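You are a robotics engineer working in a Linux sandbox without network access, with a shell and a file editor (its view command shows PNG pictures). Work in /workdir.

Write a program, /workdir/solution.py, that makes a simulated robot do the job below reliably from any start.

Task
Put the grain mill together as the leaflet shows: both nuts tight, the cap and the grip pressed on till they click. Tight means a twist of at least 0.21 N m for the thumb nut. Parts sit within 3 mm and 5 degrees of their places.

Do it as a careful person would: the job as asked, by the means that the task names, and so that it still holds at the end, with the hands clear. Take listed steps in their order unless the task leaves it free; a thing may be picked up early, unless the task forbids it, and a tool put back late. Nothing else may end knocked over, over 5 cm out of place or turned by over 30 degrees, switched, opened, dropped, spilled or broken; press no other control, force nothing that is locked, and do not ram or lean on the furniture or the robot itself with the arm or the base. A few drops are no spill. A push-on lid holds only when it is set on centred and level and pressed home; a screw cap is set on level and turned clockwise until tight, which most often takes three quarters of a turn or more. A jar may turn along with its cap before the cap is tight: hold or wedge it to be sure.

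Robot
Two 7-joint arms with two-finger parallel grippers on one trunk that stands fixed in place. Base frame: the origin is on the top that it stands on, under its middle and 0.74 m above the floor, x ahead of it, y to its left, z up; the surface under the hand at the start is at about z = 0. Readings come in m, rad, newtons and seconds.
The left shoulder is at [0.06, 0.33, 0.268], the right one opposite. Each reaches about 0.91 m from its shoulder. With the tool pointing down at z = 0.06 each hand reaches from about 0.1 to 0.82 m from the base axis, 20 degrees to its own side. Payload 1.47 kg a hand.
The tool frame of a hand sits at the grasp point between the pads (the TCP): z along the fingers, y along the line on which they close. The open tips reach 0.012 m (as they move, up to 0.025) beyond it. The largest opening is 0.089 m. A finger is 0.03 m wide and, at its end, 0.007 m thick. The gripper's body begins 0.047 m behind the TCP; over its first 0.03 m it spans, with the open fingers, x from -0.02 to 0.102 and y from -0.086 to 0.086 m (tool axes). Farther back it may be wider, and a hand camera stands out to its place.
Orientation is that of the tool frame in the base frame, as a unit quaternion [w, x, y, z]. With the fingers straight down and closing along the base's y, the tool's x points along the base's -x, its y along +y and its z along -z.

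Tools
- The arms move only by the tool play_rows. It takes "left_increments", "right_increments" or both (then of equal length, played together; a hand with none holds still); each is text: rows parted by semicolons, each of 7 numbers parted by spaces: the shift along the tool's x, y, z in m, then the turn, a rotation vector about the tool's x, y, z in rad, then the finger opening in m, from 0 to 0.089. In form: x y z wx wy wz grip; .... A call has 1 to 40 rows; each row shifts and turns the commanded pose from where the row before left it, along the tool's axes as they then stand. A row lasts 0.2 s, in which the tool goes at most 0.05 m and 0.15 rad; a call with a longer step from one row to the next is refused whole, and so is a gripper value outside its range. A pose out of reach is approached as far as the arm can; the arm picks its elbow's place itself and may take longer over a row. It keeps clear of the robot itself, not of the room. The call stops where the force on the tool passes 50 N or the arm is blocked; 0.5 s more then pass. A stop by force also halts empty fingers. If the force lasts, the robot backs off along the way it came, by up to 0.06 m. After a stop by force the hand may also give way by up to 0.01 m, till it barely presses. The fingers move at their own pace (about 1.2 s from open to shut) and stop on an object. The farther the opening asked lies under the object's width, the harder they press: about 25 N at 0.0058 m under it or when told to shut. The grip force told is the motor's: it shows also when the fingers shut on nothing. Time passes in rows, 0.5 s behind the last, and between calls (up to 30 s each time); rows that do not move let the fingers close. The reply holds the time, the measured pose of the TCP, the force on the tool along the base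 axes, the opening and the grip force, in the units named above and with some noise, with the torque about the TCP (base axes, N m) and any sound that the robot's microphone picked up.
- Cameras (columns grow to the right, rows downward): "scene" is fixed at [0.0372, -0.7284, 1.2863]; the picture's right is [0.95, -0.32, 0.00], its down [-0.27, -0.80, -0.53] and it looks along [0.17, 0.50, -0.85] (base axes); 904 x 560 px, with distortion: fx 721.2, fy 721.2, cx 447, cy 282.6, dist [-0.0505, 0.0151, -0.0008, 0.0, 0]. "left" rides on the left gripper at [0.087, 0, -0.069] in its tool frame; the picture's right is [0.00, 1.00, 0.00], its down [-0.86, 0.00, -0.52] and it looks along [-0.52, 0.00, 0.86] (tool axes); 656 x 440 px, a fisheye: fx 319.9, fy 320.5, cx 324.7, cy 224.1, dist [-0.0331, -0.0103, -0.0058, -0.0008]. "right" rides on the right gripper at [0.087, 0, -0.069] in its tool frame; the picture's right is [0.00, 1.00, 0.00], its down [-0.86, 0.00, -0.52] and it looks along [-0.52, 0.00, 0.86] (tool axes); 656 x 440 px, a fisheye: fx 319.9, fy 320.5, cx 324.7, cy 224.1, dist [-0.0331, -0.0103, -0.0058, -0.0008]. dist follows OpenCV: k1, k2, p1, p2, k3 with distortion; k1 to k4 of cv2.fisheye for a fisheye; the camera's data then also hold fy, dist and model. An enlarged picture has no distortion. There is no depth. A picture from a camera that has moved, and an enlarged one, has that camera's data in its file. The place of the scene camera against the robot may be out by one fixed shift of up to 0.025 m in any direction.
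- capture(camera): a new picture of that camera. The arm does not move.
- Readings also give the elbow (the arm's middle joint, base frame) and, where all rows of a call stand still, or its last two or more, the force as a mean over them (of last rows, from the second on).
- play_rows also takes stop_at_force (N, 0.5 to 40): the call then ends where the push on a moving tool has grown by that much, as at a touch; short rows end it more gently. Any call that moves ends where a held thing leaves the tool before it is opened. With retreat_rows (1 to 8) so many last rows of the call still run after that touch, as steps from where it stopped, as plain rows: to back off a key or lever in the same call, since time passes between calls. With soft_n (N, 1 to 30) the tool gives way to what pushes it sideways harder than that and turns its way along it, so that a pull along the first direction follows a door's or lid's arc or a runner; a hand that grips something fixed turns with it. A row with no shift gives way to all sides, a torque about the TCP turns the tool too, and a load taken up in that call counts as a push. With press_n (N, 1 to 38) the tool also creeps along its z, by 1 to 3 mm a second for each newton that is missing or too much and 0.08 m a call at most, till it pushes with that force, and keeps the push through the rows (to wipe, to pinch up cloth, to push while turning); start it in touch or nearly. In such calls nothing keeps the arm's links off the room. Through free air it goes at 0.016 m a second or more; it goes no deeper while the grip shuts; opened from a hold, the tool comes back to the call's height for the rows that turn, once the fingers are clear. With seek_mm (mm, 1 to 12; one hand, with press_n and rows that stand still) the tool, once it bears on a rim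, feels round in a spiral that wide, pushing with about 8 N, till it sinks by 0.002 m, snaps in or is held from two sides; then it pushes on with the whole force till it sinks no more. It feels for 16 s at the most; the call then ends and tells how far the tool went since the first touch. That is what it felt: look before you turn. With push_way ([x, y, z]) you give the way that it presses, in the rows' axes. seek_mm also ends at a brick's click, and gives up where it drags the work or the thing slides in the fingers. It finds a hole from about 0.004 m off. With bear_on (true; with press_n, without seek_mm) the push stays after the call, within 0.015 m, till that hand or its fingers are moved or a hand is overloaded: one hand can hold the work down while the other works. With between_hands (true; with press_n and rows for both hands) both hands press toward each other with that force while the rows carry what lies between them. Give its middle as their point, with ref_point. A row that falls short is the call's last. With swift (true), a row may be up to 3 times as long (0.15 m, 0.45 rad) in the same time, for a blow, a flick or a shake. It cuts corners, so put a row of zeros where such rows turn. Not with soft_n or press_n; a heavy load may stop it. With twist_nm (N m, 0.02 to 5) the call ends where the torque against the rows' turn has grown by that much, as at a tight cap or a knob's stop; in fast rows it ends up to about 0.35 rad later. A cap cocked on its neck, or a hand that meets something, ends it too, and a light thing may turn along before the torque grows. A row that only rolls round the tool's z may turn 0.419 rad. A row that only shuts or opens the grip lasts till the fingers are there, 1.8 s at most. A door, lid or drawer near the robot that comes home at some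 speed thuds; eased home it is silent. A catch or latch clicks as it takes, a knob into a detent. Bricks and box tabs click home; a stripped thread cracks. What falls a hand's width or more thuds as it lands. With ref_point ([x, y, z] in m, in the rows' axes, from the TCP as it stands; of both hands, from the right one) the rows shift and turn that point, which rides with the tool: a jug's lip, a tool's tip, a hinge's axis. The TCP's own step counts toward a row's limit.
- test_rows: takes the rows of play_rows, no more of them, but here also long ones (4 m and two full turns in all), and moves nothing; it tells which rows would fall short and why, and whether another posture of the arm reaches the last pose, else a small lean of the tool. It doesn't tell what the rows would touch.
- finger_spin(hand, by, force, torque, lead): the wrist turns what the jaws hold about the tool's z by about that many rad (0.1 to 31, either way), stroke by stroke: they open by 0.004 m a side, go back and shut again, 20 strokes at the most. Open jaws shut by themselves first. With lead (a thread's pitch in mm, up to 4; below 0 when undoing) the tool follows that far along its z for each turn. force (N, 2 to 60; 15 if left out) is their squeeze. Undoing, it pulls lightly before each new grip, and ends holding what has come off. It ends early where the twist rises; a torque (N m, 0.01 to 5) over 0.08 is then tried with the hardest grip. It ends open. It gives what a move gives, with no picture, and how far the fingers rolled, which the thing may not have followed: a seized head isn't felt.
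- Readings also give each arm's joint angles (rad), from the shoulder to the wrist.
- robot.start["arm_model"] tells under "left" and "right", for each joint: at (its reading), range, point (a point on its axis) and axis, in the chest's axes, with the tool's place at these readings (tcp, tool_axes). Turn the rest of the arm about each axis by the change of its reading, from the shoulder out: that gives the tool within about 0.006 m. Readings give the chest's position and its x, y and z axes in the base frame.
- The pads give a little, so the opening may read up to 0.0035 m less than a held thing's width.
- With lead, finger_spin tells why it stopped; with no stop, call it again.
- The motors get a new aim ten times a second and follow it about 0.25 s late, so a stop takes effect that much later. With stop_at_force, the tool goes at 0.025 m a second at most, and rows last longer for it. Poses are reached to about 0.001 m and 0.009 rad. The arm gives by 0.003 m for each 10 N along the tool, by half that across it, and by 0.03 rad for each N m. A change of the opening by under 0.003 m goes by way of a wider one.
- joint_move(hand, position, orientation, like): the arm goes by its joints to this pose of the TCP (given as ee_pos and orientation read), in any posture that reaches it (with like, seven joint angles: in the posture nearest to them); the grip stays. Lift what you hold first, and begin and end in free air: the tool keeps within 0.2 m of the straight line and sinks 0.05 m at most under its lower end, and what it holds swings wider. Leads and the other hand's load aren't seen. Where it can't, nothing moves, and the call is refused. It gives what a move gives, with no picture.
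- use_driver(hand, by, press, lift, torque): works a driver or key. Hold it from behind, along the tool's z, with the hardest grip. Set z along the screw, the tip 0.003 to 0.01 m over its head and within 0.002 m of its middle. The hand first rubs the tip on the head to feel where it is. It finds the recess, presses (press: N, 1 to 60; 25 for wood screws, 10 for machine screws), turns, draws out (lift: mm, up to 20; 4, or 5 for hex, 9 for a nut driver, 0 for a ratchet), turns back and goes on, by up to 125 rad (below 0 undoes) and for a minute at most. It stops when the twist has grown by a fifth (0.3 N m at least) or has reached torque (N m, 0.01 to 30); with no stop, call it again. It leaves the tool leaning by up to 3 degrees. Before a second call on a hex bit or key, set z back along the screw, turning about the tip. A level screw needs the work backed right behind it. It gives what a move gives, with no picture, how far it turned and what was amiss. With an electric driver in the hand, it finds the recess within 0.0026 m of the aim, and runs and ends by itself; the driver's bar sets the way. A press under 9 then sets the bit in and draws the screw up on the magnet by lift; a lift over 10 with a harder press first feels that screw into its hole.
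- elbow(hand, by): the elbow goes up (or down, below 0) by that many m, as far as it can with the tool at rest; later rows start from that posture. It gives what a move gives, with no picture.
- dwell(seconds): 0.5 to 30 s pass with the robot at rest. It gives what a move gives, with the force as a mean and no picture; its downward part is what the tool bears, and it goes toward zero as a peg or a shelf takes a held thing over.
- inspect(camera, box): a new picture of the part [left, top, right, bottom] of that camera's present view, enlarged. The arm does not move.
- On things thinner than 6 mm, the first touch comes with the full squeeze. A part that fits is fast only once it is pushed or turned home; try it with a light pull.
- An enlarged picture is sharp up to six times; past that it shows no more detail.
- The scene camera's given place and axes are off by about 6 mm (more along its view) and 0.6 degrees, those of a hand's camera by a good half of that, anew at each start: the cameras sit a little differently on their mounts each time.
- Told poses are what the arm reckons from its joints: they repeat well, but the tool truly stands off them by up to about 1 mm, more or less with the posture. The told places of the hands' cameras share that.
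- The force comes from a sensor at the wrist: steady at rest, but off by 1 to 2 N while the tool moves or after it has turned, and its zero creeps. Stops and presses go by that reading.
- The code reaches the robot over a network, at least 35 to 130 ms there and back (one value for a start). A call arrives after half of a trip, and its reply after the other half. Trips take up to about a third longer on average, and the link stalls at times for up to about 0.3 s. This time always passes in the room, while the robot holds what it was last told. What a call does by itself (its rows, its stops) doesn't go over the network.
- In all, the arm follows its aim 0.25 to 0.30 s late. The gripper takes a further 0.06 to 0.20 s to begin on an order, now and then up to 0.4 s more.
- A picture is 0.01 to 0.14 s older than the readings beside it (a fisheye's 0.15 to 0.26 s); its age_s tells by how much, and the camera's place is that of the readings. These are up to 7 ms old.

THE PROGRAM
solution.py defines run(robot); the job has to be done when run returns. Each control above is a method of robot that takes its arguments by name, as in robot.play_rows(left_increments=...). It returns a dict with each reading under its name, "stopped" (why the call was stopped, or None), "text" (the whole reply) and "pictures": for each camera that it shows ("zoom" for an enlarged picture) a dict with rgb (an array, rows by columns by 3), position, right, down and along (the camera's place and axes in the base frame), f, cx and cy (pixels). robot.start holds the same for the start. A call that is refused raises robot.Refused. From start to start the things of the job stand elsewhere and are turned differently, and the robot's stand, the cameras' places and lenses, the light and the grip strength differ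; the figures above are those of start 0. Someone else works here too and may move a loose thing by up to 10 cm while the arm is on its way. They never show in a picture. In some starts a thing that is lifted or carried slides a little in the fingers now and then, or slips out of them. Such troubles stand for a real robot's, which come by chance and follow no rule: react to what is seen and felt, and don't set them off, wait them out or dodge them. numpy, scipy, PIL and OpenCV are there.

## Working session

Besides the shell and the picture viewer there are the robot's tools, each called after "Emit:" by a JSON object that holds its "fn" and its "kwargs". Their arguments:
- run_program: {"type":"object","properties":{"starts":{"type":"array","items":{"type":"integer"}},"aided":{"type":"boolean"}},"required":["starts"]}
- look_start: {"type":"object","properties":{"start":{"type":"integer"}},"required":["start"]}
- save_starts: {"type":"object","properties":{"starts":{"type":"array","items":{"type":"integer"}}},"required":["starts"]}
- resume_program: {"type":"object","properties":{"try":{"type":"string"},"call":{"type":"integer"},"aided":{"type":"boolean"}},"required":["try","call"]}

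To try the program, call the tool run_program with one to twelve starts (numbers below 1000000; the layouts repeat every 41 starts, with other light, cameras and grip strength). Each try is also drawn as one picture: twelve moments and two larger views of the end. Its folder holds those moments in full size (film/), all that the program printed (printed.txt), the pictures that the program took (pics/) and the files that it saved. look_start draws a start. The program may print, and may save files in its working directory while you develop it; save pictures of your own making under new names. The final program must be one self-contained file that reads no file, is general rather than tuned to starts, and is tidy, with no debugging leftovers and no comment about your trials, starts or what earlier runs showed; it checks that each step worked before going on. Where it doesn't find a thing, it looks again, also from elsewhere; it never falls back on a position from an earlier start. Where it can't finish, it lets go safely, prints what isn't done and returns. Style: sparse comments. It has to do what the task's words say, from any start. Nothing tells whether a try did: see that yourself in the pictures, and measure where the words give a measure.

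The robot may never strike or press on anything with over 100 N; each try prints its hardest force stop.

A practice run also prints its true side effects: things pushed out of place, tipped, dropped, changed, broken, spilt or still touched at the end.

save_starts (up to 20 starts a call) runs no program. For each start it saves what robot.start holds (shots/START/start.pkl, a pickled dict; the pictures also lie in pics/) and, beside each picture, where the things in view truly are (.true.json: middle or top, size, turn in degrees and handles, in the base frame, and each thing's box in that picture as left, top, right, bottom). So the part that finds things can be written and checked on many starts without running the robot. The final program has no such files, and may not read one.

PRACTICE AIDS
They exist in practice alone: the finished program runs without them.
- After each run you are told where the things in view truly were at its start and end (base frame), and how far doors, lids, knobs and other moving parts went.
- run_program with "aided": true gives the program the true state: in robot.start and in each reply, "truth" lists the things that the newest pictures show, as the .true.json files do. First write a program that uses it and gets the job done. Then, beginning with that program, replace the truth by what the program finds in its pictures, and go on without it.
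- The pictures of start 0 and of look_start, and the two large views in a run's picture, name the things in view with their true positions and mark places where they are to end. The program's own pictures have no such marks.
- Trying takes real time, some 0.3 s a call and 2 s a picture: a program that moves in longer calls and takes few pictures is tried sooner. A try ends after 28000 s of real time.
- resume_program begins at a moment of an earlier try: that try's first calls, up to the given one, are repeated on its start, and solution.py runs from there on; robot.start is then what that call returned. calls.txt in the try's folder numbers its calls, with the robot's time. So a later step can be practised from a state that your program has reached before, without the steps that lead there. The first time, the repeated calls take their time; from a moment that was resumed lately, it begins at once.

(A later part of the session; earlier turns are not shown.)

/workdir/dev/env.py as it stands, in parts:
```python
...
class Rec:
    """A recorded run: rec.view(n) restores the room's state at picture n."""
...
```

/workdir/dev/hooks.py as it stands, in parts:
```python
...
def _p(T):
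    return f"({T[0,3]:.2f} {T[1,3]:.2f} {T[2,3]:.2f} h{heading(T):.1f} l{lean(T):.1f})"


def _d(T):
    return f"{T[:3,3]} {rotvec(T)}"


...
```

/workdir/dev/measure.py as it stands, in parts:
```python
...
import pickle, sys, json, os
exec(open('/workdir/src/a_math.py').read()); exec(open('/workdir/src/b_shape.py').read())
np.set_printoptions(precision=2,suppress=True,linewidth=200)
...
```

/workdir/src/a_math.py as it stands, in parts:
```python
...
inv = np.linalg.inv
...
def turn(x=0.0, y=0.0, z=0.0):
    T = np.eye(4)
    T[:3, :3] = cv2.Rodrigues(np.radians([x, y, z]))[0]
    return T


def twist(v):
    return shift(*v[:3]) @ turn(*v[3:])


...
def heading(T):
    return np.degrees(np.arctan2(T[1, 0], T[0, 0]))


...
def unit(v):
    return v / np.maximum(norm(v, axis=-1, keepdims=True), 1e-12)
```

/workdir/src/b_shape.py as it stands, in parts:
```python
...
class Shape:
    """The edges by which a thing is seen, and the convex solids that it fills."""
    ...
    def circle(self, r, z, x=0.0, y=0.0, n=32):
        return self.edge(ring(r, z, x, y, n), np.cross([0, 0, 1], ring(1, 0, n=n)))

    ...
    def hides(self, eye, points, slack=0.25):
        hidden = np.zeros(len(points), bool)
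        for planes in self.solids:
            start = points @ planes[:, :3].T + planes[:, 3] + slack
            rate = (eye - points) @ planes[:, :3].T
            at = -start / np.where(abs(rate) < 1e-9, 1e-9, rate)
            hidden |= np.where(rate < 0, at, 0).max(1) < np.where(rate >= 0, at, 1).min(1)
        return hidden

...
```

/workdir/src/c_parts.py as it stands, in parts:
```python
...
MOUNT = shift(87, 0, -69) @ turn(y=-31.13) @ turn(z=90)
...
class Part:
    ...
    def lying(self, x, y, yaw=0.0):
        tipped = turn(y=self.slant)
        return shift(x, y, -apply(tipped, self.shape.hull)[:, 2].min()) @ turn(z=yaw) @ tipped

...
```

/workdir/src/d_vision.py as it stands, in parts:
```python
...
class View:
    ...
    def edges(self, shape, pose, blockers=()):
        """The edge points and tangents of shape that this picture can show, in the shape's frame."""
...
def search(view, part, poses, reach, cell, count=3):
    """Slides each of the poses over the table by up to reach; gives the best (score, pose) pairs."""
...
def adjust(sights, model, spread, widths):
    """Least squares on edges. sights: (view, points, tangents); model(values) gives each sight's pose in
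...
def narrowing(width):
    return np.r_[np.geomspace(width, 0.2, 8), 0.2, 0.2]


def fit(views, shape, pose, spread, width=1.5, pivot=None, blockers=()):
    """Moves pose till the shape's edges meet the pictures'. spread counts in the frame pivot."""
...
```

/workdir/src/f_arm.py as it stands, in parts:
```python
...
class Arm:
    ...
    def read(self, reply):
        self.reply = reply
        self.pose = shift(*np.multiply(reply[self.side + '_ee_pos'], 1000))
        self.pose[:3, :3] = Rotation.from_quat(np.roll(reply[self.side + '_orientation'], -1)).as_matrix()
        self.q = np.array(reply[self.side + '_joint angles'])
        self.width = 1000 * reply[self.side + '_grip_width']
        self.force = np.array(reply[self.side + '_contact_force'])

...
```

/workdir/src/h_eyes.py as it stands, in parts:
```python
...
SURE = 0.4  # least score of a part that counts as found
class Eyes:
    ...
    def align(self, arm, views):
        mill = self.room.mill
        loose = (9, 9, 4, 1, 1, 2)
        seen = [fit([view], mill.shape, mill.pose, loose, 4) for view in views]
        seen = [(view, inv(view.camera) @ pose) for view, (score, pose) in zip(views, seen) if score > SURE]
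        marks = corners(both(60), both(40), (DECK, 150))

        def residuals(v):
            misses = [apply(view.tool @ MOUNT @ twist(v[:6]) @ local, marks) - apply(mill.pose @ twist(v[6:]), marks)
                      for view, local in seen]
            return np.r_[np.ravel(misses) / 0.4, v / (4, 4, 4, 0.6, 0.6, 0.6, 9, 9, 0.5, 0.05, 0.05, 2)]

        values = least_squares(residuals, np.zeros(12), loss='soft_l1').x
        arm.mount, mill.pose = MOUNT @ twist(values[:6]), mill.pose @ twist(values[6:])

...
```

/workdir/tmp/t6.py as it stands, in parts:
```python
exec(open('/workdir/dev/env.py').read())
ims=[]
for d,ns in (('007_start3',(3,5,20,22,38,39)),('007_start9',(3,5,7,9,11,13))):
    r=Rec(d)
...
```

View /workdir/tmp/a.png

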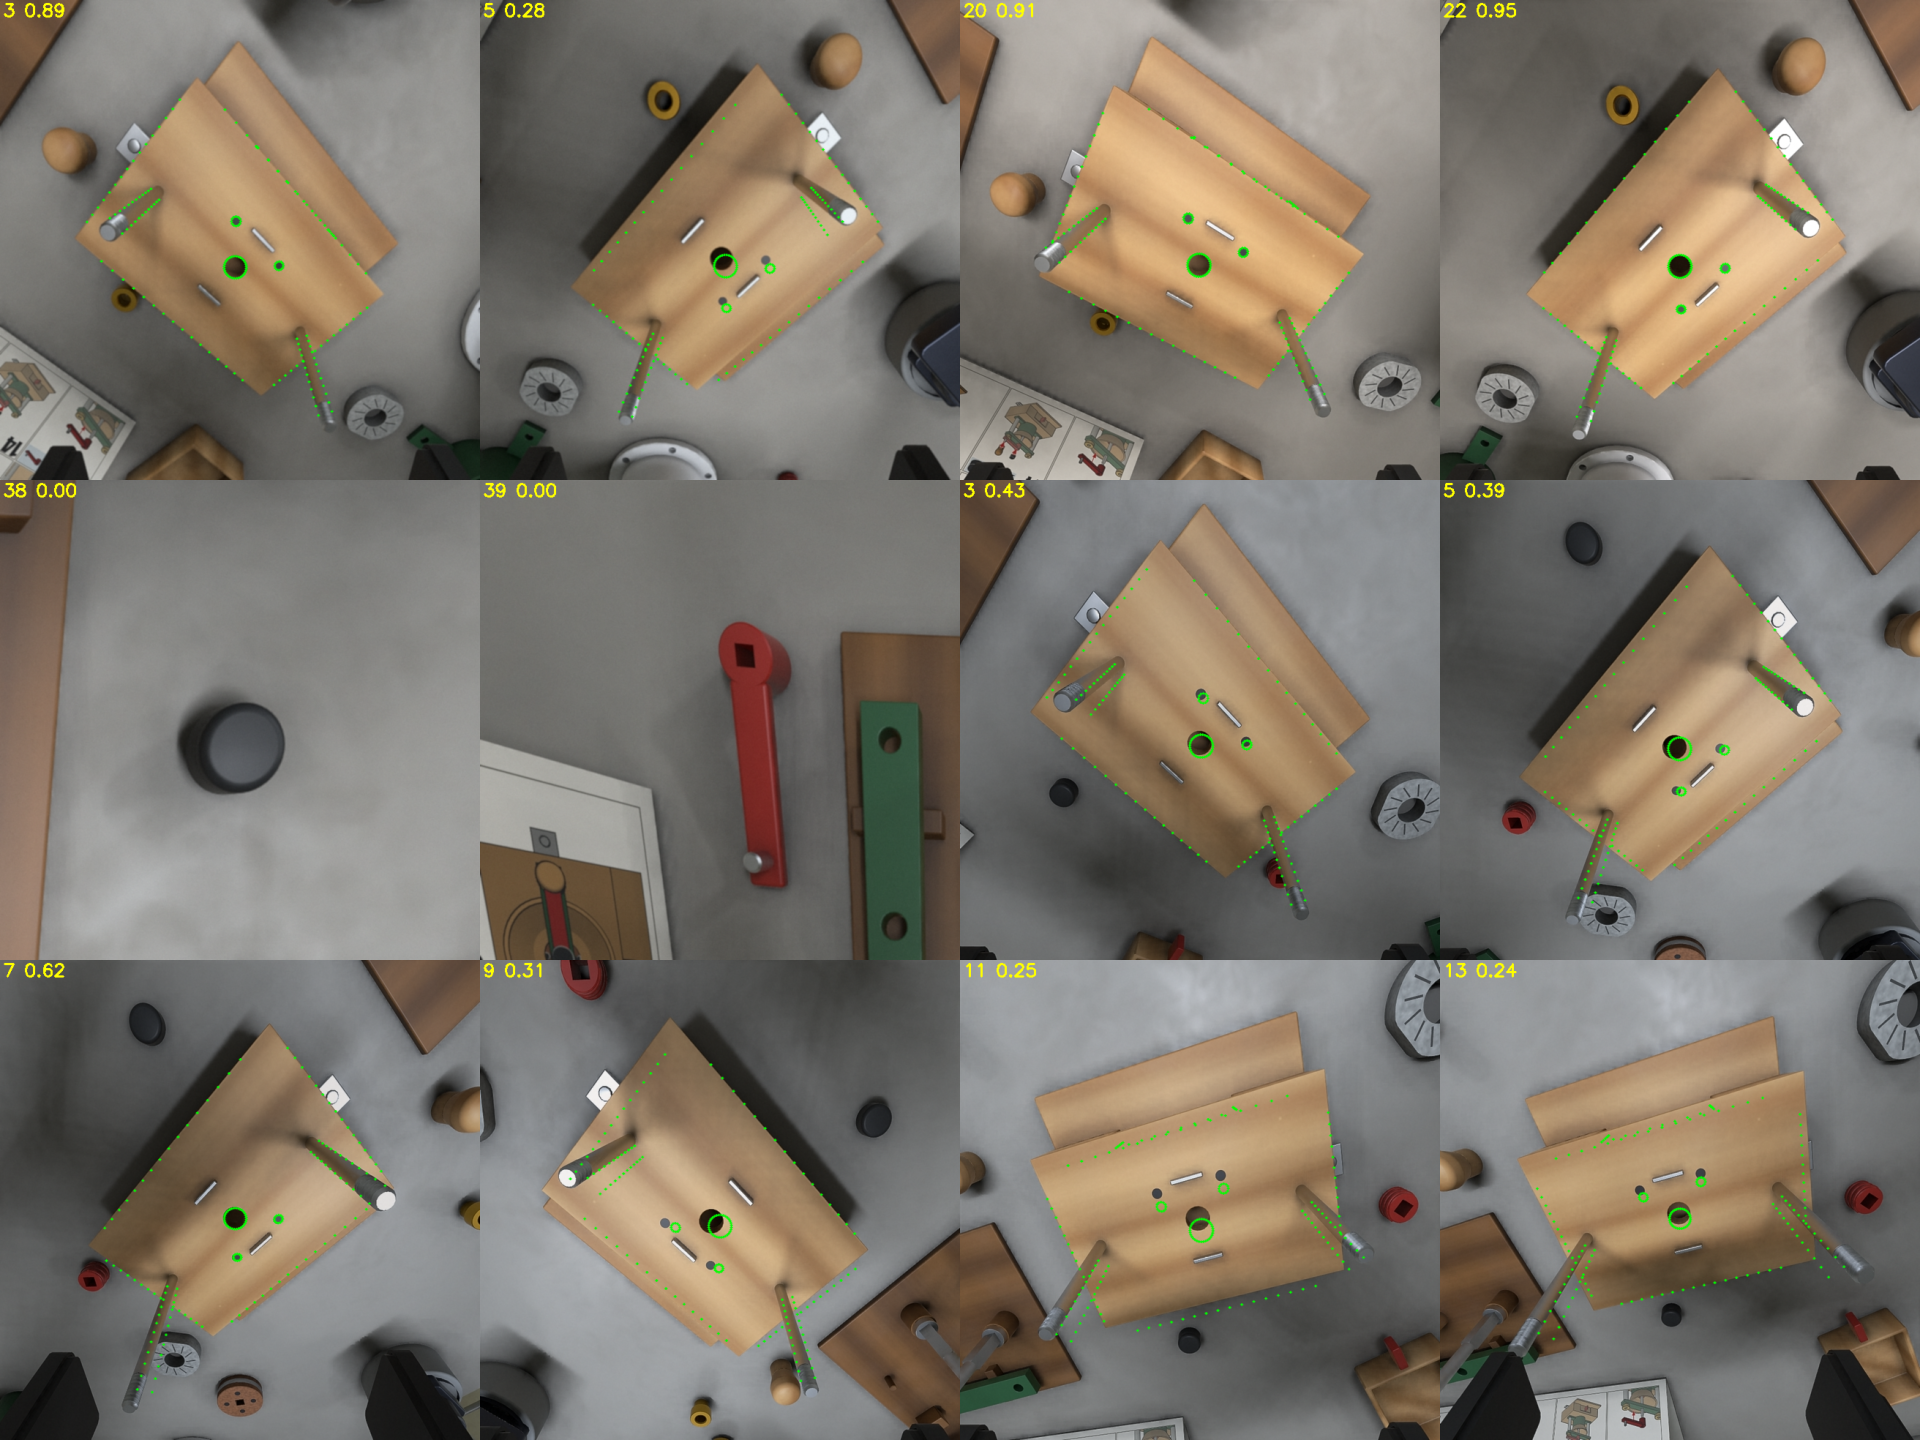

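```bash
cd /workdir && python - <<'E'
p='src/b_shape.py'; s=open(p).read()
s=s.replace("""        hidden = np.zeros(len(points), bool)
        for planes in self.solids:
            start = points @ planes[:, :3].T + planes[:, 3] + slack
            rate = (eye - points) @ planes[:, :3].T
""","""        hidden, rays = np.zeros(len(points), bool), eye - points - 15 * unit(eye - points)
        for planes in self.solids:
            start = points @ planes[:, :3].T + planes[:, 3] + slack
            rate = rays @ planes[:, :3].T
""")
open(p,'w').write(s)
p='src/h_eyes.py'; s=open(p).read()
a=s.index("        mill = self.room.mill\n        loose"); b=s.index("        marks = corners")
s=s[:a]+"""        mill, seen = self.room.mill, []
        for view in views:
            guess = search(view, mill, [mill.pose @ turn(z=a) for a in (-1.5, 0, 1.5)], 25, 1.2, 1)[0][1]
            score, pose = fit([view], mill.shape, guess, (5, 5, 4, 1, 1, 2), 2)
            if score > SURE:
                seen.append((view, inv(view.camera) @ pose))
"""+s[b:]
open(p,'w').write(s)
E
cat > tmp/t7.py <<'E'
exec(open('/workdir/dev/env.py').read())
for d in ('007_start0','007_start3','007_start9','007_start11'):
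    r=Rec(d)
    for side in ('left','right'):
        ns=[n for n in r.v if n and r.v[n]['side']==side][:7]
        V=[r.view(n) for n in ns]; a=V[0].arm; m=r.room.mill; m.pose=m.lying(*m.pose[:2,3],heading(m.pose))
        r.eyes.align(a,V); print(d,side,_d(inv(MOUNT)@a.mount),_p(m.pose))
        sights=[(v,*v.edges(m.shape,m.pose)) for v in V]
        def model(x): return [inv(v.tool@twist(x[12+6*k:18+6*k])@a.mount@twist(x[:6]))@m.pose@twist(x[6:12]) for k,v in enumerate(V)]
        x,sh=adjust(sights,model,(2,2,2,.3,.3,.3,2,2,.5,.05,.05,1)+(.15,.15,.15,.03,.03,.03)*len(V),narrowing(1))
        a.mount=a.mount@twist(x[:6]); m.pose=m.pose@twist(x[6:12]); print('    joint',_d(inv(MOUNT)@a.mount),_p(m.pose),np.array(sh),x[12:].reshape(-1,6).std(0))
        best=[]
        for z in (186,187,188,189,190,191):
            for rr in (3.1,3.3,3.5,3.7):
                s=Shape().circle(rr,z,72,n=16).circle(rr,z,-72,n=16)
                best.append((round(fit(V,s,m.pose,(.2,.2,0,0,0,0),.3)[0],2),z,rr))
        print('    top',sorted(best)[-3:])
E
python tmp/t7.py
```

```text
007_start0 left [2.85 1.44 0.71] [-0.23  0.21 -0.14] (358.18 34.71 0.27 h-90.1 l0.0)
    joint [2.64 1.49 0.6 ] [-0.23  0.26 -0.17] (358.23 34.71 0.41 h-90.0 l0.1) [0.93 0.91 0.91 0.9  0.92 0.89 0.93] [0.03 0.05 0.06 0.02 0.01 0.01]
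    top [(0.61, 188, 3.3), (0.62, 187, 3.1), (0.74, 188, 3.1)]
007_start0 right [-1.99  0.07  0.12] [0.08 0.09 0.36] (358.03 35.02 -0.29 h-89.8 l0.0)
    joint [-1.82 -0.02  0.16] [0.07 0.03 0.42] (358.06 35.06 -0.36 h-89.9 l0.0) [0.89 0.92 0.91 0.91 0.92 0.89 0.93] [0.08 0.12 0.06 0.02 0.02 0.01]
    top [(0.55, 187, 3.1), (0.56, 187, 3.7), (0.64, 188, 3.1)]
007_start3 left [-2.18  2.69 -2.05] [-0.03  0.34  0.02] (208.94 84.34 -1.08 h-89.8 l0.1)
    joint [-2.18  2.63 -2.05] [-0.05  0.35 -0.01] (208.99 84.31 -1.10 h-89.7 l0.1) [0.89 0.88 0.89 0.86 0.86 0.83 0.88] [0.1  0.08 0.04 0.02 0.02 0.01]
    top [(0.54, 188, 3.5), (0.61, 188, 3.3), (0.67, 188, 3.1)]
007_start3 right [ 1.62 -0.08  6.64] [-0.04  0.08 -0.35] (207.46 84.86 -1.33 h-90.0 l0.0)
    joint [ 1.92 -0.18  6.9 ] [-0.03 -0.02 -0.21] (207.44 84.83 -1.60 h-90.1 l0.1) [0.92 0.94 0.95 0.95 0.93 0.95 0.91] [0.1  0.09 0.06 0.02 0.01 0.01]
    top [(0.56, 187, 3.7), (0.59, 188, 3.3), (0.68, 188, 3.1)]
007_start9 left [ 4.38 -0.21 11.92] [-0.24 -0.26  0.77] (307.75 -15.43 -0.57 h-90.6 l0.2)
    joint [ 3.14  0.7  12.1 ] [-0.07  0.05  0.58] (307.67 -15.41 -0.49 h-90.3 l0.1) [0.91 0.93 0.95 0.91 0.86 0.86 0.93] [0.15 0.08 0.1  0.01 0.02 0.01]
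    top [(0.57, 187, 3.7), (0.58, 188, 3.3), (0.61, 188, 3.1)]
007_start9 right [ 2.31 -2.08 -1.32] [-0.06  0.17 -0.21] (307.17 -15.46 -0.11 h-89.9 l0.1)
    joint [ 2.49 -2.1  -1.34] [-0.06  0.12 -0.14] (307.09 -15.49 -0.10 h-90.0 l0.1) [0.86 0.92 0.92 0.88 0.91 0.91 0.92] [0.07 0.14 0.06 0.02 0.02 0.01]
    top [(0.55, 187, 3.3), (0.58, 187, 3.1), (0.64, 188, 3.1)]
007_start11 left [-0.32  2.96 -3.21] [ 0.05  0.04 -0.31] (308.39 -114.55 -0.05 h-89.9 l0.0)
    joint [-0.08  2.92 -3.36] [ 0.03 -0.05 -0.17] (308.40 -114.51 0.08 h-90.0 l0.1) [0.9  0.91 0.93 0.9  0.83 0.85 0.89] [0.1  0.07 0.06 0.01 0.02 0.01]
    top [(0.54, 188, 3.5), (0.57, 188, 3.3), (0.63, 188, 3.1)]
007_start11 right [-1.07  0.55 -0.98] [-0.38 -0.15 -0.44] (308.05 -115.39 0.06 h-90.0 l0.0)
    joint [-1.    0.57 -0.95] [-0.37 -0.17 -0.44] (308.02 -115.40 0.07 h-90.0 l0.0) [0.88 0.9  0.9  0.9  0.89 0.89 0.87] [0.1  0.06 0.02 0.01 0.01 0.01]
    top [(0.54, 187, 3.7), (0.58, 188, 3.3), (0.65, 188, 3.1)]
```

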